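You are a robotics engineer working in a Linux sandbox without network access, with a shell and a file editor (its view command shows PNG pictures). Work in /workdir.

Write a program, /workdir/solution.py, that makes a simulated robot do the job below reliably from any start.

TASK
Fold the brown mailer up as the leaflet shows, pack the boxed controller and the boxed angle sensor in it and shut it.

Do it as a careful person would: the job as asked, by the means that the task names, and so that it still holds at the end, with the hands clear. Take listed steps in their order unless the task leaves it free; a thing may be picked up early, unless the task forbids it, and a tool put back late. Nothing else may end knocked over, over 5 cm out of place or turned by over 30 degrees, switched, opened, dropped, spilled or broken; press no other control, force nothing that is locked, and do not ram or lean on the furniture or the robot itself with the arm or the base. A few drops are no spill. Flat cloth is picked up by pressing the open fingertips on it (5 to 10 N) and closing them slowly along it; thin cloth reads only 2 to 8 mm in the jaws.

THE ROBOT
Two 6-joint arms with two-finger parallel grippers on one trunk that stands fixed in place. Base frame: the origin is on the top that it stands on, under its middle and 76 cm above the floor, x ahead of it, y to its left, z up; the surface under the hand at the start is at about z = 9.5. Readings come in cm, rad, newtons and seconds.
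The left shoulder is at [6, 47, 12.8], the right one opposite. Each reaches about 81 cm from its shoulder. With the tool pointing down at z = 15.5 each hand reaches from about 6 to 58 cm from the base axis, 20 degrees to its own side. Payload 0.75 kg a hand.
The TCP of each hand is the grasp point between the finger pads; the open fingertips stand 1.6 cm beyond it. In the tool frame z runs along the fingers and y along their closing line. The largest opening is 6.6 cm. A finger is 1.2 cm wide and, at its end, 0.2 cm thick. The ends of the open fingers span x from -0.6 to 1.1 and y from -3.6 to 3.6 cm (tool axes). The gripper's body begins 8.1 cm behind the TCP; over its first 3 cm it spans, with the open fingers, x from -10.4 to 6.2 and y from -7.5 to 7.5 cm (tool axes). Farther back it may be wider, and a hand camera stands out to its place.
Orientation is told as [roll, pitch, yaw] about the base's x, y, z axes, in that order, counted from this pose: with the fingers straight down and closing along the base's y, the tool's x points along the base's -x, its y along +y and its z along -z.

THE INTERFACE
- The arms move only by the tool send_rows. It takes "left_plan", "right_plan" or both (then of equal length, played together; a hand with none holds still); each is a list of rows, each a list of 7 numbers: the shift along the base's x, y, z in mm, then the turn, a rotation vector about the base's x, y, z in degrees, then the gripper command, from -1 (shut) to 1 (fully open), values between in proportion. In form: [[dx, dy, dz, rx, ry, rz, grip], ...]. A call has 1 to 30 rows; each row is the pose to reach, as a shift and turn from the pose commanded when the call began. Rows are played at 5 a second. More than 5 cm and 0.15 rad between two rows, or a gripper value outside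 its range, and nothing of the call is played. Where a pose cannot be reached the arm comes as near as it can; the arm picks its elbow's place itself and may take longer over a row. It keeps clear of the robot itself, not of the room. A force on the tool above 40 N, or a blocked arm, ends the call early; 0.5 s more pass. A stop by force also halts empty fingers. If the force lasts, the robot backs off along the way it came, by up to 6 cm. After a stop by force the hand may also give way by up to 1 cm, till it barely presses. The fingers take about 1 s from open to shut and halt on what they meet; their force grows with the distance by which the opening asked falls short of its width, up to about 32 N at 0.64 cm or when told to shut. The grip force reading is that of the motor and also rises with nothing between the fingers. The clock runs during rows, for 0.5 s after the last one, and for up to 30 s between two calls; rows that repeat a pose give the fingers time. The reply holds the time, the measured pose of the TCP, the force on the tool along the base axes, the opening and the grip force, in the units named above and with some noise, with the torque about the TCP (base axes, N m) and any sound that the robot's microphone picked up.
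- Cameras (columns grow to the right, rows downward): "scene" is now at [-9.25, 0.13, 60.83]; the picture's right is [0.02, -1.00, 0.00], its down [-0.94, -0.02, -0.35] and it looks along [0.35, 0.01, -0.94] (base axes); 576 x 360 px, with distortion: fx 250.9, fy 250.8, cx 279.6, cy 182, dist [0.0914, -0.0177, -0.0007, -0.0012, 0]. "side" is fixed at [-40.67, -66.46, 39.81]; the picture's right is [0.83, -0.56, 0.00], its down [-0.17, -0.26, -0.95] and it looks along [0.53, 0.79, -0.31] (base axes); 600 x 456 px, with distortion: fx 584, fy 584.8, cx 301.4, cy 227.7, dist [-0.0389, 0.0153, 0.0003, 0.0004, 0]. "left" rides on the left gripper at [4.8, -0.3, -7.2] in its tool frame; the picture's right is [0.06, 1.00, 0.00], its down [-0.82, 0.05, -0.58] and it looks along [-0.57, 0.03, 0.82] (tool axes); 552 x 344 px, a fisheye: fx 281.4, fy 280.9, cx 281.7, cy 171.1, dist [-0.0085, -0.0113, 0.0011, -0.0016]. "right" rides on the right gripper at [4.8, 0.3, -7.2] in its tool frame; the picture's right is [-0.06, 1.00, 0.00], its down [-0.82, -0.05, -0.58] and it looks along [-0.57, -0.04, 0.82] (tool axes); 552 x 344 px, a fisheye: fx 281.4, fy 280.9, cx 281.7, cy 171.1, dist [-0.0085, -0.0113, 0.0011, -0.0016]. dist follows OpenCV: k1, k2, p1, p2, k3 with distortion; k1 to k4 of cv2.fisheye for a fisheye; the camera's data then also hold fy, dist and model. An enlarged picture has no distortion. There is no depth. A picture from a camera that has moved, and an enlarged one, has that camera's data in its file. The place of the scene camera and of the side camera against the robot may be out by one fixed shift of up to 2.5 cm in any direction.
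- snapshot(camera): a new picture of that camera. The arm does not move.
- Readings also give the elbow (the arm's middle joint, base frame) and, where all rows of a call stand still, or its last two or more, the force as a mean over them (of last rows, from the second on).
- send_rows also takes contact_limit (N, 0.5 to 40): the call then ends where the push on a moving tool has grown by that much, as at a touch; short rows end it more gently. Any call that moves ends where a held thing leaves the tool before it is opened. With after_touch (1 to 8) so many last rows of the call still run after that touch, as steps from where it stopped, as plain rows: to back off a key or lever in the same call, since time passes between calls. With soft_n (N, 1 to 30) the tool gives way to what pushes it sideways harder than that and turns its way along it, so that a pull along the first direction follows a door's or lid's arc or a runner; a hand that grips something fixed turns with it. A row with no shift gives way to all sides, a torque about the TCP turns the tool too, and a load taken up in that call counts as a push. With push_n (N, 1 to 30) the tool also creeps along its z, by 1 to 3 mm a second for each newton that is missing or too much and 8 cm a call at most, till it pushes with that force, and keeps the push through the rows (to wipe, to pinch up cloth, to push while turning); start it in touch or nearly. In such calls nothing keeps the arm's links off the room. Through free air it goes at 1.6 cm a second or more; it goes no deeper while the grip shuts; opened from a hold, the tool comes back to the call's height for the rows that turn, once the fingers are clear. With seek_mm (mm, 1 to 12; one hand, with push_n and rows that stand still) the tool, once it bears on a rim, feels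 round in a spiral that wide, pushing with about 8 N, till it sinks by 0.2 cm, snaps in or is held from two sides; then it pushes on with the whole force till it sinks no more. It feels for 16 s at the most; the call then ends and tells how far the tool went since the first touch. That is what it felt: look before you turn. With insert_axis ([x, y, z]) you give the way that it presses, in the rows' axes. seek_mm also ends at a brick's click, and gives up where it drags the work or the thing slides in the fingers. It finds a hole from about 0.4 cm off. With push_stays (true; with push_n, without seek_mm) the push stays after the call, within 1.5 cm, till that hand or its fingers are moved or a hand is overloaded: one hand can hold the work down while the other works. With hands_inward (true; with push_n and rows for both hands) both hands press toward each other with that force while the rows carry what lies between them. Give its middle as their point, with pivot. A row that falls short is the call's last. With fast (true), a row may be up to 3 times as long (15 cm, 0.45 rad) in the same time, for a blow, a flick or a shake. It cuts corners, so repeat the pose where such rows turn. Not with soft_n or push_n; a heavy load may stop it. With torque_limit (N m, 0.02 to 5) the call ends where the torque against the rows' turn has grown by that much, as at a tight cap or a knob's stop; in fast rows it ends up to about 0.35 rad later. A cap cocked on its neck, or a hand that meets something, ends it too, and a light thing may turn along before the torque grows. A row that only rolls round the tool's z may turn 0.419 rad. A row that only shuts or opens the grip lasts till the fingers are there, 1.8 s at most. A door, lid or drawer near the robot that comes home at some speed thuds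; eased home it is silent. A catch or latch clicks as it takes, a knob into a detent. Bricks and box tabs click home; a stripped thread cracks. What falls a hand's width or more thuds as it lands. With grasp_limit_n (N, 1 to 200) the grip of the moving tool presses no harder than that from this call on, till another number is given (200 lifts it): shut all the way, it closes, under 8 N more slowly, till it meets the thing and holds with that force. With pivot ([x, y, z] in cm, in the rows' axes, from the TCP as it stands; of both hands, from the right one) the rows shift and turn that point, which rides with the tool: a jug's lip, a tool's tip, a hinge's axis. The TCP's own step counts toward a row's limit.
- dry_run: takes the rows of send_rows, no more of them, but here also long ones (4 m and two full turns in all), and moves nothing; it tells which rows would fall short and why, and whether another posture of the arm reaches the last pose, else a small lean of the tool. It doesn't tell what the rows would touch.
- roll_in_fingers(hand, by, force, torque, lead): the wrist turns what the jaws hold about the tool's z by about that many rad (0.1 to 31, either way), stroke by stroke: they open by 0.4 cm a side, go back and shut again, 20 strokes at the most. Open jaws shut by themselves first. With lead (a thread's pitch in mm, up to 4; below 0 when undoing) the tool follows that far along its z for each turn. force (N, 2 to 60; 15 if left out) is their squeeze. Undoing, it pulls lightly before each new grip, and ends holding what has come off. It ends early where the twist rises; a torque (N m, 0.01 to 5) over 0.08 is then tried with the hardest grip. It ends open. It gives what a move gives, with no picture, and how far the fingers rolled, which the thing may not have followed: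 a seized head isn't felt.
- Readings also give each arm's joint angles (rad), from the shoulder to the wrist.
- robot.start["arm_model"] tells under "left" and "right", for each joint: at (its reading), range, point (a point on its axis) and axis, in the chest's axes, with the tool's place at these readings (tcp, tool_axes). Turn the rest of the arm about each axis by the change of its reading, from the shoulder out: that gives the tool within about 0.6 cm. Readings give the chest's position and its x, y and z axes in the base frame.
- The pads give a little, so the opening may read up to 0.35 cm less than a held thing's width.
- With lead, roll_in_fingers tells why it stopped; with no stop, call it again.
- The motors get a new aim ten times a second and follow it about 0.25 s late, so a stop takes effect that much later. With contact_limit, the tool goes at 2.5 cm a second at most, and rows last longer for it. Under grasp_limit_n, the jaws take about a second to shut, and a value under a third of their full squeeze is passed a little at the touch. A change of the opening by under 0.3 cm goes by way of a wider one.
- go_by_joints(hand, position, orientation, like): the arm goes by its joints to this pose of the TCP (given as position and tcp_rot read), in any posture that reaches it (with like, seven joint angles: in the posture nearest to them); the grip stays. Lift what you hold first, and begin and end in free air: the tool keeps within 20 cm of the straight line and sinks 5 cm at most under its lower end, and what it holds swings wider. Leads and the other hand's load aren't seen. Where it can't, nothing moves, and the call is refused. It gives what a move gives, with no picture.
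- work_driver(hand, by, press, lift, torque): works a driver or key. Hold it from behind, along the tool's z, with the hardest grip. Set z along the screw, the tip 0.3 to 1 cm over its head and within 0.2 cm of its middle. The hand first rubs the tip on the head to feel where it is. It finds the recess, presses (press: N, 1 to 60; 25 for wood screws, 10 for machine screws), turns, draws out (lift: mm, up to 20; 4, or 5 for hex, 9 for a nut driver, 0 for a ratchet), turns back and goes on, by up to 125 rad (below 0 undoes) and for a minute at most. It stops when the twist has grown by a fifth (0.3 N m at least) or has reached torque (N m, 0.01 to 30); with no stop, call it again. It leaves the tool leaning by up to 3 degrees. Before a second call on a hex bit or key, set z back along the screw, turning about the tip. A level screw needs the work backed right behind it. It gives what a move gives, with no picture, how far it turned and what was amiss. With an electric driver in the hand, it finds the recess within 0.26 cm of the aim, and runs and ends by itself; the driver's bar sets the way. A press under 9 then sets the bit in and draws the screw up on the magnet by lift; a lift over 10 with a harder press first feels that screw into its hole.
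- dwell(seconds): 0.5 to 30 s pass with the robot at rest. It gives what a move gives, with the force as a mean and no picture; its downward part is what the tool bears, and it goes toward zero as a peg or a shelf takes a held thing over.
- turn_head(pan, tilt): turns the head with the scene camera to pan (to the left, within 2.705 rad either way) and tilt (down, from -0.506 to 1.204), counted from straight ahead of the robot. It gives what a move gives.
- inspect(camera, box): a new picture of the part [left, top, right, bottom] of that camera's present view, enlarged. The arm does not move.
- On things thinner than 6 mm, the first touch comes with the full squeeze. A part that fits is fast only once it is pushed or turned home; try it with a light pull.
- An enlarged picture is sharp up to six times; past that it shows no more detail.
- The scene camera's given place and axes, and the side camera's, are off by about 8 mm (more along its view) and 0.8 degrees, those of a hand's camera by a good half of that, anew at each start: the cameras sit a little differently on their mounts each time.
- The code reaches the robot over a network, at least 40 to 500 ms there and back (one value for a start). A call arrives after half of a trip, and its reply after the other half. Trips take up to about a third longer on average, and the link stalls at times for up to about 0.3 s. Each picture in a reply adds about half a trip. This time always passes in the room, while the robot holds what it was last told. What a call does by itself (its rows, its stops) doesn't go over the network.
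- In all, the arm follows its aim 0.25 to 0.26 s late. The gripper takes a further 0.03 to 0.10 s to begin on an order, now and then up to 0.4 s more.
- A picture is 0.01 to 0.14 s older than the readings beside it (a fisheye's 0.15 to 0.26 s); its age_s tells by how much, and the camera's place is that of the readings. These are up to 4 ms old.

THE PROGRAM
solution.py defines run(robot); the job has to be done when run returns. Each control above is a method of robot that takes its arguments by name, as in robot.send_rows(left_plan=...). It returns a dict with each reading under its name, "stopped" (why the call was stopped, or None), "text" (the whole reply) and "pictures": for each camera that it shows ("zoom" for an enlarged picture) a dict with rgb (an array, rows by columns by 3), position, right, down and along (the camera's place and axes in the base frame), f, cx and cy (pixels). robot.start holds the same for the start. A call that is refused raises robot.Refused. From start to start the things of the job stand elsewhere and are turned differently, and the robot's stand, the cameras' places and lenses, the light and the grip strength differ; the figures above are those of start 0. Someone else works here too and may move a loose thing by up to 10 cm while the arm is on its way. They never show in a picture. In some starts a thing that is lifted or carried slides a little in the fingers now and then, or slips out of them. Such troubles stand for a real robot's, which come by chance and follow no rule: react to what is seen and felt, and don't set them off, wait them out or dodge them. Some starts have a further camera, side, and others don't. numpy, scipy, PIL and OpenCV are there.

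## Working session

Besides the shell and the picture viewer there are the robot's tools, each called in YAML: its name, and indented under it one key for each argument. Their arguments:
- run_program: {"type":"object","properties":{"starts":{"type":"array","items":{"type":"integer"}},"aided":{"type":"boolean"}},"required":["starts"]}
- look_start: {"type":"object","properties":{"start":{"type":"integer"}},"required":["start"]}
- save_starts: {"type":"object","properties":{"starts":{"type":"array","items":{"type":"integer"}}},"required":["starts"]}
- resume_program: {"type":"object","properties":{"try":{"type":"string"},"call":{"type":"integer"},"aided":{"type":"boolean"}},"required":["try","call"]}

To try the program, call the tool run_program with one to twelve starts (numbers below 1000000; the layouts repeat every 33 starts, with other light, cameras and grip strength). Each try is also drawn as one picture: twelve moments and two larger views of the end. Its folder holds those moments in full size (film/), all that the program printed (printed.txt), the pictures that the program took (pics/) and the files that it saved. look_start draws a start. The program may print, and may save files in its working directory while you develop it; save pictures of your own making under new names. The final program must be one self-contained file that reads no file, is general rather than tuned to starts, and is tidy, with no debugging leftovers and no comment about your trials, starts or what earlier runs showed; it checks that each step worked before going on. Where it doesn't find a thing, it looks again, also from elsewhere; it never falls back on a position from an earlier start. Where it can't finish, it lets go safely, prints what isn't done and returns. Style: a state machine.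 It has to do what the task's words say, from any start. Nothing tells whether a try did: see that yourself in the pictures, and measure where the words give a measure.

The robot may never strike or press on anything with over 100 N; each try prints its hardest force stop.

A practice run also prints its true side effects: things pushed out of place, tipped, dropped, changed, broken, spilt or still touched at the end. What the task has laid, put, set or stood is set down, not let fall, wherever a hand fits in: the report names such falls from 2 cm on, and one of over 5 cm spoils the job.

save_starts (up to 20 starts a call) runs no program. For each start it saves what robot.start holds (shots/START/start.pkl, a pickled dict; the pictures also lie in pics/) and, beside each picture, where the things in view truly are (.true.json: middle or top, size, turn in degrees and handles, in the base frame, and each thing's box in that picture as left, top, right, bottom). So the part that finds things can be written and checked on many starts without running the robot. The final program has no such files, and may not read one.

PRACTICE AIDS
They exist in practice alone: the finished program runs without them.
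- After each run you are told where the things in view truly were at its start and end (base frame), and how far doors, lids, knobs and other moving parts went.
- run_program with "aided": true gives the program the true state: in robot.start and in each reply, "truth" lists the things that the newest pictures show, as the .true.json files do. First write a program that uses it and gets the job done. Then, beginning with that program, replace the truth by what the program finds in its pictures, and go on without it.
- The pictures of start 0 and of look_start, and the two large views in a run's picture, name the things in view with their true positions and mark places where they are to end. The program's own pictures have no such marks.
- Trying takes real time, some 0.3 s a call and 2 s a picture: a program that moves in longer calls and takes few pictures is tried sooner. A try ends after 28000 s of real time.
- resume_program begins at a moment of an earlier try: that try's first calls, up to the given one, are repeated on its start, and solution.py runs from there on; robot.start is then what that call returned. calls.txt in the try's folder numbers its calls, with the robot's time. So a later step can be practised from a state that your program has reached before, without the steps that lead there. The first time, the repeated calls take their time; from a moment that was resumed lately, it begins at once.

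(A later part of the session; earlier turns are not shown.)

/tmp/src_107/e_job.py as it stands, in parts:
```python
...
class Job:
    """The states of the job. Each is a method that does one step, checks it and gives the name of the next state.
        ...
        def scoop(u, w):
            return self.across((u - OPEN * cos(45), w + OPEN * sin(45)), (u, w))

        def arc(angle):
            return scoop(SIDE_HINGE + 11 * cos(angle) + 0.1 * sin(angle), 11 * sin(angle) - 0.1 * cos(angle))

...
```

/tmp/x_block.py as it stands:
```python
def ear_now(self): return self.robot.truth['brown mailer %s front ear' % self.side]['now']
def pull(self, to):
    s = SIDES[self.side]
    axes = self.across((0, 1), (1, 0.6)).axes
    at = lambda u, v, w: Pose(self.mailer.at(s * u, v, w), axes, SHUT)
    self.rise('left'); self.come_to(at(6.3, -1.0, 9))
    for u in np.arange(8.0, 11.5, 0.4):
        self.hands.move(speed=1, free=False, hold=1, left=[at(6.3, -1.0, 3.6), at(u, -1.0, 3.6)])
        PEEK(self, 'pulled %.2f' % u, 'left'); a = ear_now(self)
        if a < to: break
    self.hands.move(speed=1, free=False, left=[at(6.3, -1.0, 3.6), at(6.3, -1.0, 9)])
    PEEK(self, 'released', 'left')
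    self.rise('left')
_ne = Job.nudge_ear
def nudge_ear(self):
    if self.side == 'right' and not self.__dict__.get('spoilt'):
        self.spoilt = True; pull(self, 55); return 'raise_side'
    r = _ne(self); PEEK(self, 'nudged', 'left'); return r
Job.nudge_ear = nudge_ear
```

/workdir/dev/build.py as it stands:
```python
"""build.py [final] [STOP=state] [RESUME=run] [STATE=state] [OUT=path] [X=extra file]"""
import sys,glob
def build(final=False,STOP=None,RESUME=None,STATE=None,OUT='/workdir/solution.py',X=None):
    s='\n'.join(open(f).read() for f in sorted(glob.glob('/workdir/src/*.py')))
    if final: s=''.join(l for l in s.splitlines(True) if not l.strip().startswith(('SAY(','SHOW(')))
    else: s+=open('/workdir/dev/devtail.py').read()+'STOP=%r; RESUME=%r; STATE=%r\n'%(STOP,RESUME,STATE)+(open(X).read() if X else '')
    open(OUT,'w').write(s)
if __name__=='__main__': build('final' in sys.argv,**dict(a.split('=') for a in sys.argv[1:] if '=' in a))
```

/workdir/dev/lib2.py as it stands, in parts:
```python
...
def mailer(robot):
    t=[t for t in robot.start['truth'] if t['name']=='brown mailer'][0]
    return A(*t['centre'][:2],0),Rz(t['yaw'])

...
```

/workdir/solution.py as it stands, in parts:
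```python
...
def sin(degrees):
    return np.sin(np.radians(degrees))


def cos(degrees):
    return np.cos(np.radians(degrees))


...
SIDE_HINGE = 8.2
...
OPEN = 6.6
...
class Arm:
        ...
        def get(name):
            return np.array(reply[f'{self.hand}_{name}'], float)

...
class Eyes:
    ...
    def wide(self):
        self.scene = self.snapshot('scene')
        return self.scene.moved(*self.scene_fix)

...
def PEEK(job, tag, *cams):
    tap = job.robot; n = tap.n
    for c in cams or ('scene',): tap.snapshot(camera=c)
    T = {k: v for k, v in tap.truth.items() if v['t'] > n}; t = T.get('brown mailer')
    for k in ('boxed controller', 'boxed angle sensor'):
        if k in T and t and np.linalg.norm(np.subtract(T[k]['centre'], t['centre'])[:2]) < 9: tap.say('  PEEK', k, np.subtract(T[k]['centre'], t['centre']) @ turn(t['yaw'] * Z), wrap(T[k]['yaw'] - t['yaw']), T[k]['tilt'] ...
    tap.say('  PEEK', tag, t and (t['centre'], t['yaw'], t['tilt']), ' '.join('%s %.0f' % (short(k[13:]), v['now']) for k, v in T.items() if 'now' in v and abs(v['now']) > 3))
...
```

```bash
cd /workdir; for s in 156 124 131; do echo == $s; awk '/released/{p=1} p' runs/108_start$s/log.txt | cut -c1-250 | sed -E 's/ at \[.*tilt [0-9]+//; s/ LFE.*LIW [0-9\/]+//'; done
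```

```text
== 156
395 #206   PEEK released ([9.9, 10.5, 0.7], 152.0, 2) BW 84 LBE 89 LOW 90 RBE 83 FW 87 RFE 60
397 #207 STATE raise_side
415 #216   up l tip [ 7.05 11.64 13.29] err [-0.01 -0.13  0.11] rot [-0.3   0.56 -0.17] F [-1.1  0.1  1.2] w 6.58
415 #216   up r tip [18.27  8.86  4.51] err [0.01 0.44 1.5 ] rot [0.85 1.01 0.03] F [-1.5 -6.   0.3] w 0.69
417 #219   look 323 0.82 FW 82/82 BW 85/84 RFE 82 RBE 82 RWT 18/29 RIW 14/-1
420 #220 STATE nudge_ear
428 #224   nudged l tip [ 4.82 15.52  2.85] err [ 0.01  0.12 -0.04] rot [ 0.08 -0.47  0.14] F [-2.3 -2.7 -1.9] w 0.0
430 #226   PEEK nudged ([9.7, 10.4, 0.3], 153.0, 1) LBE 90 LOW 90 RBE 83 ROW 4 FW 82 RWT 29 RFE 77
430 #226 STATE raise_side
445 #233   up l tip [ 6.62 11.64 13.21] err [-0.26 -0.19  0.04] rot [-0.36  0.92  0.01] F [-1.8 -1.6  2.4] w 6.55
445 #233   up r tip [18.23  8.95  4.47] err [-0.03  0.53  1.47] rot [0.8  1.17 0.07] F [-0.8 -5.9 -1.3] w 0.69
448 #236   look 380 0.90 FW 81/82 BW 85/84 RFE 82 RBE 82 ROW 26 RWT 22/30 RIW 10/1
448 #236 STATE straighten_back
448 #236 STATE roll_side
458 #240 TEXT ['stopped in row 8 (left hand): the force on the tool passed its limit at 55 N (the readings are from after the stop); the commanded pose is now the measured one']
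458 #240 FAILED roll_side the move was stopped: stopped in row 8 (left hand): the force on the tool passed its limit at 55 N (the readings are from after the stop); the commanded pose is now the measured one
458 #240 STATE recover
473 #252   look 237 0.96 FW 81/82 BW 85 RFE 82 RBE 82 ROW 38 RWT 22 RIW 28
473 #252 STATE turn_to_side
473 #252 STATE hold_for_side
478 #255   look 240 0.97 FW 81/82 BW 85/84 RFE 82 RBE 82 ROW 38 RWT 22 RIW 28
483 #257   hold r tip [18.25  8.5   2.77] err [-0.05 -0.02 -0.28] rot [-0.32  0.01  0.01] F [-1.3 -7.4  0.9] w 0.69
485 #259   bear r tip [18.29  8.65  2.75] err [-0.01  0.52  1.07] rot [ 1.59 -0.12  0.2 ] F [ 1.5  4.8 11.2] w 0.72
485 #260   look 201 0.96 FW 81/82 BW 85/84 RFE 82/77 RBE 82/83 ROW 37 RWT 22 RIW 28
485 #260 STATE straighten_back
485 #260 STATE roll_side
497 #266 TEXT ['stopped in row 7 (left hand): the force on the tool passed its limit at 53 N (the readings are from after the stop); the commanded pose is now the measured one']
497 #266 FAILED roll_side the move was stopped: stopped in row 7 (left hand): the force on the tool passed its limit at 53 N (the readings are from after the stop); the commanded pose is now the measured one
497 #266 STATE recover
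512 #278   look 236 0.95 FW 81/82 BW 85 RFE 82 RBE 82 ROW 41 RWT 22 RIW 28
512 #278 STATE turn_to_side
512 #278 STATE hold_for_side
516 #281   look 231 0.94 FW 81/82 BW 85/84 RFE 82 RBE 82 ROW 41 RWT 22 RIW 28
526 #283   hold r tip [18.45  8.5   2.78] err [ 0.03 -0.08 -0.27] rot [-0.05  0.12 -0.08] F [-0.7 -6.3  3.5] w 0.76
529 #285   bear r tip [18.48  8.19  1.73] err [0.12 0.12 0.05] rot [ 0.49 -0.05 -0.1 ] F [0.  0.9 7.2] w 0.69
529 #286   look 187 0.89 FW 81/82 BW 85/84 RFE 82/77 RBE 82/83 ROW 39 RWT 22 RIW 29
529 #286 STATE straighten_back
529 #286 STATE roll_side
551 #298 STATE lock_side
553 #299   squeezed l tip [ 3.79 13.37  3.76] err [ 0.53 -0.48  0.84] rot [-1.8 -0.8 -0.2] F [ 4.1  0.2 11. ] w 1.23
553 #299 FAILED lock_side the right wall is not doubled
553 #299 STATE recover
563 #309   look 100 0.60 FW 79/80 BW 83 RFE 90 RBE 90 ROW 91 RWT 90 RIW 90
563 #311   look 187 0.91 FW 79/80 BW 83 RFE 90 RBE 90 ROW 99 RWT 90 RIW 90
563 #311   look 250 0.97 FW 80/80 BW 83 RFE 90 RBE 90 ROW 40 RWT 90 RIW 82
563 #311 STATE turn_to_side
572 #314   look 251 0.97 FW 80/80 BW 83 RFE 90 RBE 90 ROW 40 RWT 90 RIW 82
581 #316   hold l tip [22.4   6.55  3.01] err [-0.05  0.16 -0.34] rot [ 0.24  0.19 -0.2 ] F [-0.1 -0.1  6.1] w 0.69
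592 #322   look 228 0.90 FW 80/80 BW 83 RFE 90 RBE 90 ROW 38 RWT 90 RIW 82
592 #322 STATE hold_for_side
596 #325   look 237 0.95 FW 80/80 BW 83/82 RFE 90 RBE 90 ROW 37 RWT 90 RIW 82
601 #327   hold r tip [19.16  8.57  2.81] err [ 0.11 -0.1  -0.25] rot [-0.26  0.07 -0.05] F [-1.8 -6.8  0. ] w 0.71
603 #329   bear r tip [18.94  8.34  2.79] err [0.44 0.31 1.08] rot [ 1.49 -0.26 -0.21] F [2.9 8.9 8.7] w 0.72
603 #330   look 203 0.94 FW 81/81 BW 83/82 RFE 90/77 RBE 90/83 ROW 36 RWT 90 RIW 82
603 #330 STATE straighten_back
603 #330 STATE roll_side
625 #342 TEXT ['stopped in row 7 (left hand): the held thing left the tool; the commanded pose is now the measured one']
626 #343 TEXT ['stopped in row 1 (left hand): the held thing left the tool; the commanded pose is now the measured one']
627 #344 STATE lock_side
628 #345   squeezed l tip [ 3.96 13.47  3.87] err [ 0.29 -0.55  0.94] rot [-1.83 -0.57  0.24] F [ 1.7 -0.8  7.5] w 0.99
632 #347 TEXT ['stopped in row 5 (left hand): the force on the tool passed its limit at 47 N (the readings are from after the stop); the commanded pose is now the measured one']
632 #347 FAILED lock_side the move was stopped: stopped in row 5 (left hand): the force on the tool passed its limit at 47 N (the readings are from after the stop); the commanded pose is now the measured one
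632 #347 STATE recover
643 #357   look 238 0.98 FW 79/80 BW 83 RFE 90 RBE 90 ROW 46 RWT 90 RIW 85
643 #357 STATE turn_to_side
650 #360   look 235 0.97 FW 79/80 BW 83 RFE 90 RBE 90 ROW 46 RWT 90 RIW 85
661 #362   hold l tip [20.32  6.42  3.16] err [-0.14  0.14 -0.19] rot [ 0.15 -0.04 -0.22] F [0.5 1.8 4.7] w 0.77
676 #368   look 242 0.95 FW 79/80 BW 83 RFE 90 RBE 90 ROW 44 RWT 90 RIW 84
676 #368 STATE hold_for_side
680 #371   look 241 0.96 FW 79/80 BW 83/82 RFE 90 RBE 90 ROW 44 RWT 90 RIW 84
684 #373   hold r tip [18.45  8.47  2.96] err [-0.07 -0.07 -0.1 ] rot [-0.15  0.05 -0.07] F [ 0.4  3.8 11.3] w 0.68
687 #375   bear r tip [18.48  8.46  2.98] err [0.18 0.39 1.12] rot [1.55 0.11 0.13] F [ 1.6  6.2 17.4] w 0.72
687 #376   look 203 0.94 FW 80/80 BW 83/82 RFE 90/77 RBE 90/83 ROW 44 RWT 90 RIW 84
687 #376 STATE straighten_back
687 #376 STATE roll_side
708 #388 STATE lock_side
709 #389   squeezed l tip [ 3.86 13.33  4.07] err [ 0.62 -0.64  1.14] rot [-2.63 -1.16 -0.36] F [ 4.9 -0.4 17.7] w 0.59
709 #389 FAILED lock_side the right wall is not doubled
709 #389 STATE recover
720 #399   look 251 0.98 FW 79/79 BW 83 RFE 90 RBE 90 ROW 49 RWT 90 RIW 86
720 #399 STATE turn_to_side
726 #402   look 235 0.97 FW 79/79 BW 83 RFE 90 RBE 90 ROW 49 RWT 90 RIW 86
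737 #404   hold l tip [20.12  6.68  3.13] err [-0.05  0.06 -0.22] rot [ 0.28 -0.12 -0.14] F [0.2 1.5 5.9] w 0.78
752 #410   look 237 0.98 FW 79/80 BW 83 RFE 90 RBE 90 ROW 48 RWT 90 RIW 85
752 #410 STATE hold_for_side
756 #413   look 236 0.98 FW 79/80 BW 83/82 RFE 90 RBE 90 ROW 48 RWT 90 RIW 85
761 #415   hold r tip [18.98  8.58  3.18] err [ 0.06 -0.07  0.13] rot [ 0.21  0.14 -0.31] F [-0.5 -6.7  1.2] w 0.66
763 #417   bear r tip [18.71  8.29  3.19] err [0.3  0.22 1.11] rot [ 1.61  0.05 -0.39] F [2.7 9.9 7. ] w 0.7
763 #418   look 198 0.96 FW 80/80 BW 83/82 RFE 90/77 RBE 90/83 ROW 47 RWT 90 RIW 85
763 #418 STATE straighten_back
763 #418 STATE roll_side
784 #430 STATE lock_side
785 #431   squeezed l tip [ 3.94 13.56  3.77] err [ 0.37 -0.46  0.84] rot [-1.83 -0.94 -0.53] F [ 4.4 -1.6 11.1] w 1.21
785 #431 FAILED lock_side the right wall is not doubled
785 #431 STATE give_up
796 #440 END done cpu 887
== 124
421 #200   PEEK released ([10.4, 10.4, 0.5], 151.0, 2) LBE 89 BW 84 LOW 90 LWT 85 LIW 95 LFE 89 FW 87 RBE 85 RFE 66
423 #201 STATE raise_side
442 #210   up l tip [ 6.77 11.89 12.91] err [-0.25  0.11 -0.27] rot [0.24 0.54 0.37] F [-0.4  3.6  0.4] w 6.58
442 #210   up r tip [18.38  8.79  3.86] err [0.11 0.43 1.16] rot [ 0.92  1.14 -0.5 ] F [-0.1 -7.1 -1.4] w 0.71
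445 #213   look 359 0.92 FW 83/82 BW 84/84 RFE 82 RBE 82 ROW 43 RWT 8/11
445 #213 STATE straighten_back
445 #213 STATE roll_side
468 #223 TEXT ['stopped in row 7 (left hand): the held thing left the tool; the commanded pose is now the measured one']
470 #224 STATE lock_side
471 #225   squeezed l tip [ 3.21 14.09  2.83] err [ 0.09 -0.06 -0.1 ] rot [0.35 0.16 0.61] F [ 0.8 -2.5  0.8] w 0.75
475 #227 TEXT ['heard: click']
475 #227   dragged l tip [ 3.08 13.88  2.66] err [-0.09 -0.93  1.23] rot [-1.89  0.89  0.95] F [-0.9 10.  32.6] w 0.75
482 #231   pressed l tip [ 3.36 13.55  6.67] err [ 0.   -0.39  0.72] rot [-1.04  0.35  0.74] F [ 2.1  3.1 16.1] w 0.02
485 #233 STATE check_side
485 #234   look 215 0.99 FW 82 BW 84 RFE 90/89 RBE 90/89 ROW 91/90 RWT 90/89 RIW 90/90
485 #234 END turn_to_pack cpu 502
== 131
372 #190   PEEK released ([10.5, 10.3, 0.8], 152.0, 2) LBE 89 LOW 90 LWT 87 LIW 93 FW 87 LFE 89 RBE 84 RFE 61
374 #191 STATE raise_side
392 #200   up l tip [ 7.   11.78 13.32] err [-0.08 -0.09  0.14] rot [-0.28  0.53  0.19] F [-1.5 -0.9  1.9] w 6.58
392 #200   up r tip [18.18  8.53  4.04] err [-0.06  0.3   1.39] rot [ 0.61  1.21 -0.14] F [-1.2 -5.9 -0.9] w 0.7
394 #203   look 338 0.86 FW 82/83 BW 85/84 RFE 82 RBE 82 RWT 18/30 RIW 14/-1
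397 #204 STATE nudge_ear
405 #208   nudged l tip [ 4.95 15.69  2.94] err [0.08 0.11 0.05] rot [ 0.05 -0.49  0.07] F [-2.5 -2.2 -1.3] w 0.0
407 #210   PEEK nudged ([10.4, 10.3, 0.3], 152.0, 1) LBE 89 LOW 90 LWT 87 LIW 93 FW 83 LFE 89 RBE 84 ROW 3 RFE 80 RWT 30
407 #210 STATE raise_side
422 #217   up l tip [ 6.63 11.8  13.29] err [-0.27 -0.18  0.12] rot [-0.66  1.05  0.07] F [-0.8  0.2  2.8] w 6.62
422 #217   up r tip [18.16  8.55  4.03] err [-0.08  0.32  1.39] rot [0.66 1.19 0.15] F [-1.  -5.4 -0.9] w 0.7
424 #220   look 363 0.88 FW 82/83 BW 85/84 RFE 82 RBE 82 ROW 20 RWT 17/27 RIW 10/-0
427 #221 STATE nudge_ear
435 #225   nudged l tip [ 4.68 15.71  2.94] err [-0.08  0.15  0.05] rot [-0.01 -0.51  0.31] F [-2.9 -1.6 -1.1] w 0.0
437 #227   PEEK nudged ([10.4, 10.3, 0.3], 153.0, 1) LBE 89 LOW 90 LWT 87 LIW 93 FW 83 LFE 89 RBE 84 ROW 19 RFE 80 RWT 26
437 #227 STATE raise_side
452 #234   up l tip [ 6.59 11.83 13.2 ] err [-0.21 -0.14  0.03] rot [-0.45  0.77 -0.2 ] F [-0.7  0.3  1. ] w 6.63
452 #234   up r tip [18.21  8.5   3.93] err [-0.03  0.28  1.29] rot [0.67 1.32 0.04] F [ 0.9 -2.5 -0.3] w 0.7
455 #237   look 357 0.89 FW 82/83 BW 85/84 RFE 82 RBE 82 ROW 32 RWT 25/32 RIW 9/1
455 #237 STATE straighten_back
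455 #237 STATE roll_side
464 #241 TEXT ['stopped in row 8 (left hand): the force on the tool passed its limit at 46 N (the readings are from after the stop); the commanded pose is now the measured one']
464 #241 FAILED roll_side the move was stopped: stopped in row 8 (left hand): the force on the tool passed its limit at 46 N (the readings are from after the stop); the commanded pose is now the measured one
464 #241 STATE recover
479 #253   look 242 0.96 FW 82/83 BW 85 RFE 82 RBE 82 ROW 42 RWT 25 RIW 24
479 #253 STATE turn_to_side
479 #253 STATE hold_for_side
484 #256   look 243 0.97 FW 82/83 BW 85/84 RFE 82 RBE 82 ROW 42 RWT 25 RIW 24
494 #258   hold r tip [18.02  8.4   2.67] err [-0.11 -0.14 -0.38] rot [-0.32  0.09 -0.16] F [-1.1 -6.5  1.7] w 0.78
496 #260   bear r tip [18.09  8.25  1.97] err [-0.15  0.23  0.4 ] rot [ 0.69 -0.31  0.19] F [0.6 4.1 6.6] w 0.81
496 #261   look 201 0.93 FW 82/83 BW 85/84 RFE 82/80 RBE 82/84 ROW 40/39 RWT 25 RIW 25
496 #261 STATE straighten_back
496 #261 STATE roll_side
508 #267 TEXT ['stopped in row 7 (left hand): the force on the tool passed its limit at 45 N (the readings are from after the stop); the commanded pose is now the measured one']
508 #267 FAILED roll_side the move was stopped: stopped in row 7 (left hand): the force on the tool passed its limit at 45 N (the readings are from after the stop); the commanded pose is now the measured one
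508 #267 STATE recover
529 #279   look 246 0.99 FW 82/83 BW 85 RFE 82 RBE 82 ROW 44 RWT 25 RIW 27
529 #279 STATE turn_to_side
529 #279 STATE hold_for_side
533 #282   look 246 0.99 FW 82/83 BW 85/84 RFE 82 RBE 82 ROW 44 RWT 25 RIW 27
543 #284   hold r tip [18.23  8.44  2.83] err [-0.15  0.02 -0.22] rot [-0.18  0.02 -0.26] F [-0.6 -2.1  4.1] w 0.78
545 #286   bear r tip [18.11  8.44  2.17] err [-0.08  0.26  0.44] rot [ 0.79 -0.04 -0.13] F [1.2 4.  6.1] w 0.79
545 #287   look 206 0.98 FW 82/83 BW 85/84 RFE 82/80 RBE 82/84 ROW 44/39 RWT 25 RIW 27
545 #287 STATE straighten_back
545 #287 STATE roll_side
572 #299 STATE lock_side
573 #300   squeezed l tip [ 3.43 13.68  3.79] err [ 0.53 -0.53  0.86] rot [-1.89 -0.83 -0.11] F [ 3.6 -2.7  9.7] w 1.22
573 #300 FAILED lock_side the right wall is not doubled
573 #300 STATE recover
584 #310   look 115 0.58 FW 80/81 BW 82 RFE 90/80 RBE 90 ROW 91 RWT 90 RIW 90
584 #312   look 206 0.92 FW 80/81 BW 82 RFE 90/80 RBE 90 ROW 90 RWT 90 RIW 90
584 #312   look 261 0.92 FW 80/81 BW 82 RFE 90/80 RBE 90 ROW 43 RWT 90 RIW 83
584 #312 STATE turn_to_side
593 #315   look 261 0.93 FW 80/81 BW 83 RFE 90 RBE 90 ROW 43 RWT 90 RIW 83
604 #317   hold l tip [22.44  8.12  3.14] err [ 0.02  0.05 -0.21] rot [0.38 0.09 0.01] F [ 0.6 -1.   2.8] w 0.81
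619 #323   look 243 0.96 FW 81/81 BW 82 RFE 90 RBE 90 ROW 43 RWT 90 RIW 83
619 #323 STATE hold_for_side
623 #326   look 241 0.96 FW 81/81 BW 82/82 RFE 90 RBE 90 ROW 43 RWT 90 RIW 83
628 #328   hold r tip [18.62  8.4   2.47] err [-0.17 -0.16 -0.58] rot [-0.7   0.24 -0.2 ] F [ 0.  -1.5  5.2] w 0.71
630 #330   bear r tip [18.6   8.38  2.44] err [0.41 0.4  1.07] rot [ 1.43 -0.29  0.02] F [ 2.9  7.3 17.2] w 0.71
630 #331   look 209 0.97 FW 81/81 BW 83/82 RFE 90/80 RBE 90/84 ROW 43/42 RWT 90 RIW 83
630 #331 STATE straighten_back
630 #331 STATE roll_side
651 #343 STATE lock_side
652 #344   squeezed l tip [ 3.73 13.67  3.76] err [ 0.39 -0.39  0.83] rot [-1.82 -1.1  -0.31] F [ 3.4 -2.8 12.1] w 1.06
656 #346 TEXT ['stopped in row 5 (left hand): the force on the tool passed its limit at 40 N (the readings are from after the stop); the commanded pose is now the measured one']
656 #346 FAILED lock_side the move was stopped: stopped in row 5 (left hand): the force on the tool passed its limit at 40 N (the readings are from after the stop); the commanded pose is now the measured one
656 #346 STATE recover
667 #356   look 241 0.98 FW 79/79 BW 83 RFE 90 RBE 90 ROW 48 RWT 90 RIW 84
667 #356 STATE turn_to_side
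674 #359   look 242 0.98 FW 78/79 BW 83 RFE 90 RBE 90 ROW 48 RWT 90 RIW 84/-6
680 #361   hold l tip [20.12  6.82  3.09] err [-0.13  0.08 -0.26] rot [ 0.13 -0.02 -0.16] F [-0.9  1.9  2.2] w 0.69
691 #367   look 246 0.98 FW 79/80 BW 83 RFE 90/80 RBE 90 ROW 47 RWT 90 RIW 84
691 #367 STATE hold_for_side
695 #370   look 246 0.98 FW 79/80 BW 83/82 RFE 90 RBE 90 ROW 47 RWT 90 RIW 83
704 #372   hold r tip [18.65  8.54  2.9 ] err [-0.05 -0.03 -0.16] rot [ 0.1   0.16 -0.11] F [-1.  -4.5  3.4] w 0.75
707 #374   bear r tip [18.3   8.31  2.28] err [0.01 0.19 0.48] rot [0.68 0.1  0.01] F [1.7 4.3 3.4] w 0.69
707 #375   look 205 0.95 FW 80/80 BW 83/82 RFE 90/80 RBE 90/84 ROW 45/45 RWT 90 RIW 83
707 #375 STATE straighten_back
707 #375 STATE roll_side
734 #387 STATE lock_side
736 #388   squeezed l tip [ 3.44 13.76  3.44] err [ 0.41 -0.4   0.51] rot [-1.61 -1.4  -0.58] F [ 4.4 -4.   6.6] w 1.64
736 #388 FAILED lock_side the right wall is not doubled
736 #388 STATE recover
746 #398   look 45 0.27 FW 86/63 BW 81 RFE 90/80 RBE 90 ROW 92 RWT 90 RIW 90
746 #400   look 38 0.22 FW 87/63 BW 84 RFE 90/80 RBE 90 ROW 90 RWT 90 RIW 90
746 #400 FAILED recover the pictures do not show the mailer as it should be
746 #400 STATE give_up
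756 #408 END done cpu 827
```

```bash
cd /workdir && python3 - <<'E'
import sys; sys.path.insert(0,'dev'); from ed import Ed
e=Ed('src/e_job.py')
e('''        """One finger rolls the flap over the ears and leads its edge down, while the other backs the outer wall."""
        side, fold, curl = self.side, self.mailer.fold, self.curl()
''','''        """One finger rolls the flap over the ears and leads its edge down, while the other backs the outer wall.

        Under a flap that is already bent the outer wall lags behind, so the second finger then comes round wide."""
        side, fold, curl = self.side, self.mailer.fold, self.curl()
''')
e('''            opening = np.clip((SIDE_HINGE + 0.45 - point[0]) / cos(tilt), 0.3, OPEN)
''','''            berth = np.interp(curl, (8, 20), (0.45, 2.6)) if top < 50 else 0.45
            opening = np.clip((SIDE_HINGE + berth - point[0]) / cos(tilt), 0.3, OPEN)
''')
e=Ed('/tmp/x_block.py')
e("""    if self.side == 'right' and not self.__dict__.get('spoilt'):
        self.spoilt = True; pull(self, 55); return 'raise_side'
""","""    if self.__dict__.get('spoilt') != self.side:
        self.spoilt = self.side; pull(self, 50); return 'raise_side'
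""")
E
cat >> /tmp/x_block.py <<'E'
def recover(self):
    PEEK(self, 'at failure', 'left', 'scene', 'right'); SHOW('failure'); return 'done'
_rec = Job.recover
Job.recover = lambda self: recover(self) if self.checkpoint == 'turn_to_side' else _rec(self)
E
python3 dev/build.py X=/tmp/x_block.py STOP=turn_to_pack && python3 -m py_compile solution.py
```

```text
(no output)
```

run_program:
  starts: [156,124,131]
  aided: true

```text
start 156: the program ran to its end; ended at 498 s after 266 calls; force stops 0; side effects: none; picture: runs/109_start156/film.png
truly, at the start (base frame, cm): brown mailer middle [7.1, 28.1, 0.1], turned -103.0 degrees; boxed controller middle [14.3, -19.5, 1.4], turned 169.0 degrees; brown mailer inside top [7.5, 28.0, 0.3], turned -103.0 degrees; boxed angle sensor middle [15.9, -10.9, 1.4], turned 169.0 degrees; red battery lead middle [34.3, 5.0, 12.0]; red crocodile clip middle [40.9, 2.2, 20.3], turned -85.0 degrees; red motor switch middle [28.8, -11.0, 11.8], turned to 12.0 degrees (shut -12.0, open 12.0); black switch box middle [28.8, -11.0, 10.5], turned -90.0 degrees; lead battery middle [44.3, 1.9, 14.9], turned -85.0 degrees; black battery lead middle [40.1, -12.7, 13.5]; grey usb plug middle [47.6, -9.5, 11.7], turned 75.0 degrees; loose-ended white wire middle [40.4, -17.4, 12.0]; mailer leaflet middle [48.4, 43.1, 13.3], turned -92.0 degrees; thin red wire middle [42.2, -17.9, 11.8]; yellow lamp wire middle [49.4, -11.8, 13.5]; blue controller board middle [46.9, -14.5, 14.4], turned 57.0 degrees
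truly, at the end (base frame, cm): brown mailer middle [9.6, 10.2, 0.1], turned 153.0 degrees; boxed controller middle [14.3, -19.5, 1.4], turned 169.0 degrees; brown mailer inside top [9.4, 9.9, 0.3], turned 153.0 degrees; boxed angle sensor middle [15.9, -10.9, 1.4], turned 169.0 degrees; brown mailer tuck flap middle [6.5, 4.1, 18.5], turned to 0.5 degrees (shut 90.0, open 0.0); brown mailer right lid wing middle [-1.7, 9.1, 11.1], turned to 0.6 degrees (shut 90.0, open 0.0); brown mailer lid middle [6.8, 4.8, 11.1], turned to 0.1 degrees (shut 90.0, open 0.0); red motor switch middle [28.8, -11.0, 11.8], turned to 12.0 degrees (shut -12.0, open 12.0); brown mailer right wall top middle [2.5, 13.8, 6.4], turned to 88.1 degrees (shut 90.0, open 0.0); black switch box middle [28.8, -11.0, 10.5], turned -90.0 degrees; brown mailer left lid wing middle [15.3, 0.5, 11.1], turned to 1.1 degrees (shut 90.0, open 0.0); red supply lead middle [30.0, -25.0, 10.1]; brown mailer right front ear middle [3.9, 16.6, 3.3], turned to 89.3 degrees (shut 90.0, open 0.0); brown mailer right inner wall middle [2.8, 13.7, 3.4], turned to 91.3 degrees (shut 90.0, open 0.0); brown mailer right outer wall middle [2.3, 14.0, 3.3], turned to 89.5 degrees (shut 90.0, open 0.0); grey spares tray middle [15.1, -15.3, 0.5], turned 169.0 degrees
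truly, parts that move: red motor switch turns from -12 (shut) to 12 (open) degrees: 12 at the start, 12 to 12 on the way, 12 at the end; brown mailer right lid wing turns from 90 (shut) to 0 (open) degrees: 0 at the start, 0 to 1 on the way, 0.6 at the end; brown mailer right back ear turns from 90 (shut) to 0 (open) degrees: 0 at the start, -53.6 to 159.7 on the way, 89.3 at the end; brown mailer right inner wall turns from 90 (shut) to 0 (open) degrees: -0 at the start, -2.5 to 110.6 on the way, 91.3 at the end; brown mailer back wall turns from 90 (shut) to 0 (open) degrees: -0 at the start, -0.1 to 158.5 on the way, 83.5 at the end; brown mailer left back ear turns from 90 (shut) to 0 (open) degrees: 0 at the start, -53.6 to 157.1 on the way, 89.3 at the end; brown mailer lid turns from 90 (shut) to 0 (open) degrees: -0 at the start, -0.7 to 9.2 on the way, 0.1 at the end; brown mailer left lid wing turns from 90 (shut) to 0 (open) degrees: 0 at the start, 0 to 1.4 on the way, 1.1 at the end

start 124: the program ran to its end; ended at 507 s after 243 calls; force stops 0; side effects: none; picture: runs/109_start124/film.png
truly, at the start (base frame, cm): brown mailer middle [9.7, 19.6, 0.1], turned -77.0 degrees; boxed controller middle [13.7, -15.7, 1.4], turned -95.0 degrees; brown mailer inside top [10.1, 19.7, 0.3], turned -77.0 degrees; boxed angle sensor middle [5.0, -14.9, 1.4], turned -95.0 degrees; white motor wire middle [43.4, -46.7, 12.9]; yellow motor wire middle [43.8, -47.4, 12.4]; black sensor wire middle [46.6, -51.9, 15.7]; white sensor cable middle [36.1, -49.7, 11.2]; motor rig middle [45.3, -36.4, 20.3], turned -90.0 degrees; black crocodile clip middle [36.7, -39.5, 12.6], turned -90.0 degrees; wire-frame motor driver middle [42.6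, -41.3, 11.4], turned -90.0 degrees; black crocodile clip middle [39.6, -37.1, 13.3], turned -90.0 degrees; black test lead middle [31.9, -44.3, 11.1]; yellow pointer middle [38.7, -34.0, 14.1], turned to 97.0 degrees (shut 0.0, open 140.0); long rod middle [46.8, -52.4, 32.3], turned to 97.0 degrees (shut 0.0, open 97.0); tyre dial middle [39.0, -33.7, 11.9], turned -90.0 degrees
truly, at the end (base frame, cm): brown mailer middle [10.2, 10.6, 0.1], turned 152.0 degrees; boxed controller middle [13.7, -15.7, 1.4], turned -95.0 degrees; brown mailer inside top [10.0, 10.2, 0.3], turned 152.0 degrees; boxed angle sensor middle [5.0, -14.9, 1.4], turned -95.0 degrees; brown mailer tuck flap middle [7.2, 5.1, 18.6], turned to 0.6 degrees (shut 90.0, open 0.0); brown mailer right lid wing middle [-0.9, 10.0, 11.1], turned to 0.1 degrees (shut 90.0, open 0.0); brown mailer lid middle [7.5, 5.5, 11.1], turned to -0.0 degrees (shut 90.0, open 0.0); red motor switch middle [28.8, -21.0, 11.8], turned to 12.0 degrees (shut -12.0, open 12.0); brown mailer right wall top middle [3.2, 14.3, 6.4], turned to 89.0 degrees (shut 90.0, open 0.0); black switch box middle [28.8, -21.0, 10.5], turned -90.0 degrees; brown mailer left lid wing middle [15.9, 1.1, 11.1], turned to 1.2 degrees (shut 90.0, open 0.0); brown mailer right front ear middle [4.6, 17.1, 3.3], turned to 89.4 degrees (shut 90.0, open 0.0); brown mailer right inner wall middle [3.4, 14.1, 3.3], turned to 90.3 degrees (shut 90.0, open 0.0); brown mailer right outer wall middle [2.9, 14.4, 3.3], turned to 89.8 degrees (shut 90.0, open 0.0); brown mailer right back ear middle [1.8, 11.7, 3.2], turned to 89.4 degrees (shut 90.0, open 0.0); grey spares tray middle [9.5, -15.3, 0.5], turned -95.0 degrees
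truly, parts that move: yellow pointer turns from 0 (shut) to 140 (open) degrees: 97 at the start, 97 to 97 on the way, 97 at the end; long rod turns from 0 (shut) to 97 (open) degrees: 97 at the start, 97 to 97 on the way, 97 at the end; red motor switch turns from -12 (shut) to 12 (open) degrees: 12 at the start, 12 to 12 on the way, 12 at the end; brown mailer left lid wing turns from 90 (shut) to 0 (open) degrees: 0 at the start, 0 to 1.4 on the way, 1.2 at the end; brown mailer left back ear turns from 90 (shut) to 0 (open) degrees: 0 at the start, -53 to 157.3 on the way, 89.4 at the end; brown mailer back wall turns from 90 (shut) to 0 (open) degrees: -0 at the start, -0 to 158.3 on the way, 85.6 at the end; brown mailer lid turns from 90 (shut) to 0 (open) degrees: -0 at the start, -2.1 to 9.3 on the way, -0 at the end; brown mailer left outer wall turns from 90 (shut) to 0 (open) degrees: -0 at the start, -0.3 to 92 on the way, 89.5 at the end

start 131: the program ran to its end; ended at 461 s after 247 calls; force stops 0; side effects: mailer left side is still touched; mailer left inner is still touched; picture: runs/109_start131/film.png
truly, at the start (base frame, cm): brown mailer middle [6.8, 23.8, 0.1], turned -120.0 degrees; boxed controller middle [3.8, -26.1, 1.4], turned -178.0 degrees; brown mailer inside top [7.1, 23.6, 0.3], turned -120.0 degrees; boxed angle sensor middle [3.5, -17.4, 1.4], turned -178.0 degrees; white motor wire middle [43.4, -46.7, 12.9]; yellow motor wire middle [43.8, -47.4, 12.4]; black sensor wire middle [46.6, -51.9, 15.7]; white sensor cable middle [36.1, -49.7, 11.2]; motor rig middle [45.3, -36.4, 20.3], turned -90.0 degrees; black crocodile clip middle [36.7, -39.5, 12.6], turned -90.0 degrees; wire-frame motor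 driver middle [42.6, -41.3, 11.4], turned -90.0 degrees; black crocodile clip middle [39.6, -37.1, 13.3], turned -90.0 degrees; black test lead middle [31.9, -44.3, 11.1]; yellow pointer middle [38.7, -34.0, 14.1], turned to 97.0 degrees (shut 0.0, open 140.0); long rod middle [46.8, -52.4, 32.3], turned to 97.0 degrees (shut 0.0, open 97.0); tyre dial middle [39.0, -33.7, 11.9], turned -90.0 degrees
truly, at the end (base frame, cm): brown mailer middle [10.4, 10.3, 0.3], turned 152.0 degrees; boxed controller middle [3.8, -26.1, 1.4], turned -178.0 degrees; brown mailer inside top [10.2, 9.9, 0.4], turned 152.0 degrees; boxed angle sensor middle [3.5, -17.4, 1.4], turned -178.0 degrees; brown mailer left front ear middle [18.9, 9.4, 3.6], turned to 89.4 degrees (shut 90.0, open 0.0); brown mailer left wall top middle [17.3, 6.6, 6.7], turned to 82.0 degrees (shut 90.0, open 0.0); brown mailer left inner wall middle [17.2, 6.8, 3.7], turned to 98.4 degrees (shut 90.0, open 0.0); brown mailer left outer wall middle [17.6, 6.5, 3.5], turned to 89.6 degrees (shut 90.0, open 0.0); brown mailer left back ear middle [16.0, 3.9, 3.5], turned to 89.4 degrees (shut 90.0, open 0.0); brown mailer front wall middle [12.8, 15.0, 3.4], turned to 82.3 degrees (shut 90.0, open 0.0); brown mailer left lid wing middle [15.9, 0.5, 11.3], turned to 1.2 degrees (shut 90.0, open 0.0); brown mailer back wall middle [7.9, 5.7, 3.4], turned to 83.3 degrees (shut 90.0, open 0.0); brown mailer right inner wall middle [-5.1, 18.4, 2.1], turned to -0.3 degrees (shut 90.0, open 0.0); brown mailer right lid wing middle [-1.0, 9.3, 11.0], turned to 0.4 degrees (shut 90.0, open 0.0); brown mailer lid middle [7.4, 4.9, 11.2], turned to 0.3 degrees (shut 90.0, open 0.0); brown mailer right wall top middle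 [-2.6, 17.1, 0.3], turned to 32.5 degrees (shut 90.0, open 0.0)
truly, parts that move: yellow pointer turns from 0 (shut) to 140 (open) degrees: 97 at the start, 97 to 97 on the way, 97 at the end; long rod turns from 0 (shut) to 97 (open) degrees: 97 at the start, 97 to 97 on the way, 97 at the end; red motor switch turns from -12 (shut) to 12 (open) degrees: 12 at the start, 12 to 12 on the way, 12 at the end; brown mailer left back ear turns from 90 (shut) to 0 (open) degrees: 0 at the start, -47.4 to 156.6 on the way, 89.4 at the end; brown mailer left outer wall turns from 90 (shut) to 0 (open) degrees: -0 at the start, -0.3 to 91.3 on the way, 89.6 at the end; brown mailer left wall top turns from 90 (shut) to 0 (open) degrees: -0 at the start, -0.5 to 94.9 on the way, 82 at the end; brown mailer left lid wing turns from 90 (shut) to 0 (open) degrees: 0 at the start, 0 to 1.4 on the way, 1.2 at the end; brown mailer left inner wall turns from 90 (shut) to 0 (open) degrees: -0 at the start, -0 to 102.9 on the way, 98.4 at the end
raise_side: the right outer wall stays at 0 degrees
```

```bash
cd /workdir; for s in 156 124 131; do echo == $s; awk '/released/{p=1} p' runs/109_start$s/log.txt | grep -vE " (up|bear|hold|ear|nudged|pressed) [lr] tip|pulled|STATE (fold_ear|straighten|turn_to|hold_for)" | cut -c1-250 | sed -E 's/ at \[.*tilt [0-9]+//'; done
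```

```text
== 156
229 #116   PEEK released ([8.7, 16.7, 0.2], -12.0, 0) BW 77 LBE 80 RBE -24 FW 80 LFE 61
231 #117 STATE raise_side
252 #129   look 488 0.96 FW 79/80 BW 77/78 LFE 81 LBE 83 LOW 43/43 LWT 3/6 RBE -22/-20
258 #133   look 321 0.96 FW 79/79 BW 86/86 LFE 81 LBE 83/81 LOW 41 LWT 3/6 RBE -21/-20
260 #134 STATE roll_side
275 #141 TEXT ['stopped in row 7 (left hand): the held thing left the tool; the commanded pose is now the measured one']
277 #142 STATE lock_side
278 #143   squeezed l tip [ 1.47 17.78  3.11] err [ 0.24 -0.08  0.19] rot [-0.52 -0.33 -0.1 ] F [ 0.9 -4.4 -0.2] w 0.73
282 #145 TEXT ['heard: click']
282 #145   dragged l tip [ 1.43 17.8   2.71] err [ 0.09 -0.73  1.29] rot [-2.05 -0.11  0.25] F [ 0.5 -0.4 33.2] w 0.73
298 #155 STATE check_side
298 #156   look 253 0.97 FW 87 BW 83 LFE 90/89 LBE 90/89 LOW 91/90 LWT 90/92 LIW 90/88 RBE -21
301 #159   look 248 0.98 FW 87 BW 82 LFE 90/89 LBE 90/89 LOW 91/90 LWT 90/92 LIW 90/88 RBE -20
326 #168   look 254 0.94 FW 87/88 BW 84 LFE 90 LBE 90 LOW 90 LWT 90 LIW 90 RBE -20
330 #171   look 255 0.95 FW 87/88 BW 84/83 LFE 90/89 LBE 90/89 LOW 90/90 LWT 90/90 LIW 90/90 RBE -20
337 #176   look 228 0.95 FW 87/88 BW 84/83 LFE 90/90 LBE 90/90 LOW 90/90 LWT 90/91 LIW 90/89 RBE -20
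354 #184   look 264 0.94 FW 87/87 BW 84 LFE 90/89 LBE 90/89 LOW 90/90 LWT 90/91 LIW 90/89 RFE 82/83 RBE -20/-20
367 #190   look 266 0.96 FW 87/87 BW 84 LFE 90/89 LBE 90/89 LOW 90/90 LWT 90/91 LIW 90/90 RFE 82/83 RBE 82/82
367 #190 STATE nudge_ear
380 #198   PEEK released ([10.1, 10.4, 0.5], 152.0, 2) BW 84 LBE 89 LOW 90 RBE 82 FW 86 RFE 63 LFE 89 LWT 91 LIW 90
381 #199 STATE raise_side
401 #211   look 346 0.88 FW 83/83 BW 85/84 LFE 90/89 LBE 90/89 LOW 90/90 LWT 90/89 LIW 90/91 RFE 82 RBE 82 ROW 5 RWT 17/30 RIW 12/-1
404 #212 STATE nudge_ear
414 #218   PEEK nudged ([10.0, 10.4, 0.2], 152.0, 1) LBE 90 LOW 90 RBE 82 ROW 3 FW 83 RWT 30 RFE 82 LFE 90 LWT 89 LIW 91
414 #218 STATE raise_side
431 #228   look 377 0.91 FW 83/83 BW 84/84 LFE 90/89 LBE 90/89 LOW 89/90 LWT 90/89 LIW 90/92 RFE 82 RBE 82 ROW 18 RWT 22/31 RIW 10/1
434 #229 STATE nudge_ear
444 #235   PEEK nudged ([9.9, 10.5, 0.2], 152.0, 0) LBE 90 LOW 90 RBE 82 ROW 18 FW 83 RWT 27 RFE 82 LFE 90 LWT 89 LIW 92
444 #235 STATE raise_side
461 #245   look 388 0.91 FW 83/83 BW 84/84 LFE 90/90 LBE 90/90 LOW 90/90 LWT 90/88 LIW 90/92 RFE 82 RBE 82 ROW 33 RWT 25/32 RIW 7/1
461 #245 STATE roll_side
483 #255 TEXT ['stopped in row 7 (left hand): the held thing left the tool; the commanded pose is now the measured one']
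484 #256 STATE lock_side
485 #257   squeezed l tip [ 3.39 13.9   3.05] err [ 0.12 -0.1   0.13] rot [-0.17  0.09  0.37] F [ 0.5 -2.2  1. ] w 0.73
488 #259 TEXT ['heard: click']
488 #259   dragged l tip [ 3.31 13.87  2.71] err [-0.02 -0.8   1.28] rot [-2.1   0.47  0.68] F [-1.4  7.  28.4] w 0.74
498 #265 STATE check_side
498 #266   look 213 0.98 FW 82 BW 84 LFE 90 LBE 90 LOW 90 LWT 90 LIW 90 RFE 90/89 RBE 90 ROW 91/90 RWT 90/88 RIW 90/91
498 #266 END turn_to_pack cpu 616
== 124
267 #127   PEEK released ([9.1, 16.5, 0.2], -12.0, 0) LBE 82 BW 79 LFE 67 FW 80 RBE -27
269 #128 STATE raise_side
291 #140   look 454 0.90 FW 81/81 BW 78/79 LFE 84 LBE 81 LOW 43/44 LIW 4/1 RBE -26/-20
291 #140   look 473 0.93 FW 81/81 BW 78/79 LFE 84 LBE 81 LOW 43/44 LIW 6/1 RBE -23/-20
300 #144   look 314 0.96 FW 81/80 BW 87/88 LFE 84 LBE 81/83 LOW 42 LIW 5/1 RBE -22/-20
302 #145 STATE roll_side
318 #152 TEXT ['stopped in row 7 (left hand): the held thing left the tool; the commanded pose is now the measured one']
319 #153 STATE lock_side
320 #154   squeezed l tip [ 1.08 17.62  3.16] err [0.01 0.05 0.24] rot [-0.13 -0.13  0.39] F [-0.7 -2.3 -0.2] w 0.73
324 #156 TEXT ['heard: click']
324 #156   dragged l tip [ 0.99 17.5   2.48] err [-0.19 -0.74  1.06] rot [-2.11  0.22  0.74] F [-0.9 -4.3 23.3] w 0.76
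342 #166 STATE check_side
342 #167   look 257 0.98 FW 88/89 BW 85 LFE 90/89 LBE 90/89 LOW 91/90 LWT 90/85 LIW 90/94 RBE -21
346 #170   look 231 0.97 FW 88/89 BW 85 LFE 90/89 LBE 90/89 LOW 91/90 LWT 90/85 LIW 90/94 RBE -21
382 #179   look 263 0.97 FW 88/89 BW 86 LFE 90 LBE 90 LOW 90 LWT 90 LIW 90 RBE -20
386 #182   look 262 0.97 FW 88/89 BW 86/86 LFE 90/89 LBE 90/89 LOW 90/90 LWT 90/85 LIW 90/94 RBE -20
394 #187   look 232 0.97 FW 88/89 BW 86/86 LFE 90/90 LBE 90/90 LOW 91/90 LWT 90/87 LIW 90/93 RBE -20/-20
412 #195   look 269 0.96 FW 88/88 BW 86 LFE 90/90 LBE 90/90 LOW 91/90 LWT 90/87 LIW 90/93 RFE 82/85 RBE -21/-20
426 #201   look 265 0.98 FW 88/88 BW 86 LFE 90/90 LBE 90/90 LOW 91/90 LWT 90/87 LIW 90/93 RFE 82/84 RBE 82/85
426 #201 STATE nudge_ear
441 #209   PEEK released ([10.3, 10.5, 0.3], 151.0, 1) LBE 90 BW 86 LOW 90 LWT 87 LIW 93 LFE 90 FW 90 RBE 85 RFE 65
443 #210 STATE raise_side
466 #222   look 356 0.92 FW 83/83 BW 86/86 LFE 90/90 LBE 90/90 LOW 90/90 LWT 90/86 LIW 90/94 RFE 82 RBE 82 ROW 40 RWT 10/17 RIW 8/1
466 #222 STATE roll_side
490 #232 TEXT ['stopped in row 7 (left hand): the held thing left the tool; the commanded pose is now the measured one']
490 #233 STATE lock_side
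492 #234   squeezed l tip [ 2.86 14.02  3.  ] err [-0.02 -0.12  0.08] rot [ 0.08 -0.06 -0.06] F [ 0.6 -2.6  0.9] w 0.7
495 #236 TEXT ['heard: click']
495 #236   dragged l tip [ 2.75 13.96  2.74] err [-0.2  -0.84  1.32] rot [-1.96  0.71  0.05] F [-0.7  6.5 27. ] w 0.74
506 #242 STATE check_side
506 #243   look 217 1.00 FW 82 BW 86 LFE 90 LBE 90 LOW 90 LWT 90 LIW 90 RFE 90/89 RBE 90/89 ROW 91/90 RWT 90/89 RIW 90/90
506 #243 END turn_to_pack cpu 593
== 131
228 #115   PEEK released ([9.4, 16.5, 0.2], -12.0, 0) LBE 80 BW 77 FW 80 LFE 63 RBE -24
230 #116 STATE raise_side
250 #128   look 466 0.91 FW 80/81 BW 76/77 LFE 83 LBE 83 LOW 43/43 RBE -21/-17
257 #132   look 311 0.95 FW 80/80 BW 86/86 LFE 83 LBE 83/81 LOW 41 RBE -19/-17
259 #133 STATE roll_side
273 #140 TEXT ['stopped in row 7 (left hand): the held thing left the tool; the commanded pose is now the measured one']
274 #141 STATE lock_side
275 #142   squeezed l tip [ 1.62 17.56  3.23] err [ 0.17 -0.26  0.3 ] rot [-0.71 -0.13  0.25] F [-0.2 -2.6 -0.4] w 0.75
278 #144 TEXT ['heard: click']
278 #144   dragged l tip [ 1.59 17.62  2.73] err [ 0.04 -0.86  1.3 ] rot [-2.71 -0.    0.21] F [-0.1 -3.6 28.2] w 0.74
294 #154 STATE check_side
294 #155   look 226 0.95 FW 87/88 BW 83/83 LFE 90/89 LBE 90/89 LOW 91/90 LWT 90/91 LIW 90/88 RBE -18
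298 #158   look 214 0.95 FW 87/88 BW 83/83 LFE 90/89 LBE 90/89 LOW 91/90 LWT 90/91 LIW 90/88 RBE -18
323 #167   look 260 0.97 FW 88/88 BW 84 LFE 90 LBE 90 LOW 90 LWT 90 LIW 90 RBE -17
327 #170   look 259 0.96 FW 88/88 BW 84/83 LFE 90/89 LBE 90/89 LOW 90/90 LWT 90/89 LIW 90/90 RBE -17
334 #175   look 231 0.96 FW 88/88 BW 84/83 LFE 90/90 LBE 90/90 LOW 90/90 LWT 90/90 LIW 90/91 RBE -17/-17
350 #183   look 265 0.94 FW 88/88 BW 84 LFE 90/89 LBE 90/89 LOW 90/90 LWT 90/89 LIW 90/91 RFE 82/82 RBE -18/-17
364 #189   look 260 0.94 FW 87/88 BW 83 LFE 90/89 LBE 90/89 LOW 89/90 LWT 90/89 LIW 90/91 RFE 82/82 RBE 82/82
364 #189 STATE nudge_ear
377 #197   PEEK released ([10.5, 10.3, 0.6], 152.0, 2) LBE 89 LOW 90 LWT 88 LIW 93 FW 88 LFE 89 RBE 82 RFE 63
378 #198 STATE raise_side
399 #210   look 345 0.86 FW 82/82 BW 84/83 LFE 90/89 LBE 90/89 LOW 89/90 LWT 90/84 LIW 90/96 RFE 82 RBE 82 ROW 4 RWT 19/32 RIW 13/-1
401 #211 STATE nudge_ear
411 #217   PEEK nudged ([10.3, 10.3, 0.2], 152.0, 1) LBE 90 LOW 90 LWT 84 LIW 96 FW 82 LFE 90 RBE 82 ROW 4 RFE 81 RWT 32
411 #217 STATE raise_side
429 #227   look 265 0.70 FW 82/82 BW 84/83 LFE 90/89 LBE 90/89 LOW 89/90 LWT 90/83 LIW 90/98 RFE 82 RBE 82 ROW -5 RWT 21/32 RIW 14/-0
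429 #227   look 350 0.90 FW 82/82 BW 84/83 LFE 90/89 LBE 90/89 LOW 89/90 LWT 90/83 LIW 90/98 RFE 82 RBE 82 RWT 22/32 RIW 11/-0
432 #228 STATE nudge_ear
442 #234   PEEK nudged ([10.3, 10.4, 0.2], 152.0, 0) LBE 90 LOW 90 LWT 83 LIW 98 FW 82 LFE 90 RBE 82 RFE 81 RWT 32
442 #234 STATE raise_side
459 #244   look 347 0.87 FW 82/82 BW 84/83 LFE 90/89 LBE 90/89 LOW 89/90 LWT 90/82 LIW 90/98 RFE 82 RBE 82 RWT 24/32 RIW 10/-0
459 #244 FAILED raise_side the right outer wall stays at 0 degrees
459 #244 STATE recover
459 #247   PEEK at failure ([10.4, 10.3, 0.3], 152.0, 1) LBE 89 LOW 90 LWT 82 LIW 98 BW 83 FW 82 LFE 89 RWT 32
459 #247   failure l tip [-6.02 19.76 12.06] err [-0.01  0.02 -0.08] rot [-0.2   0.25  0.27] F [ 0.7  0.2 -2.5] w 6.6
459 #247   failure r tip [18.24  8.63  4.07] err [0.01 0.31 1.39] rot [0.65 1.19 0.1 ] F [-1.1 -6.  -1.2] w 0.72
459 #247 END done cpu 564
```

```bash
cd /workdir && python3 - <<'E'
import sys; sys.path.insert(0,'dev'); from ed import Ed
e=Ed('src/e_job.py')
e('''        """Lifts the mailer a little to get a finger under the side flap, and swings that flap upright."""
''','''        """Lifts the mailer a little to get a finger under the side flap, and swings that flap upright.

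        A flap that is already bent reaches less far, so the finger then takes a tighter arc."""
''')
e('''            return scoop(SIDE_HINGE + 11 * cos(angle) + 0.1 * sin(angle), 11 * sin(angle) - 0.1 * cos(angle))
''','''            radius = np.interp(angle, (15, 55), (11, 11 if self.curl() < 18 else 7.5))
            return scoop(SIDE_HINGE + radius * cos(angle) + 0.1 * sin(angle), radius * sin(angle) - 0.1 * cos(angle))
''')
e=Ed('/tmp/x_block.py')
e("if self.__dict__.get('spoilt') != self.side:","if self.side == 'right' and self.__dict__.get('spoilt') != self.side:")
e("np.arange(8.0, 11.5, 0.4)","np.arange(8.4, 12.1, 0.4)")
E
python3 dev/build.py X=/tmp/x_block.py STOP=turn_to_pack && python3 -m py_compile solution.py
```

```text
(no output)
```

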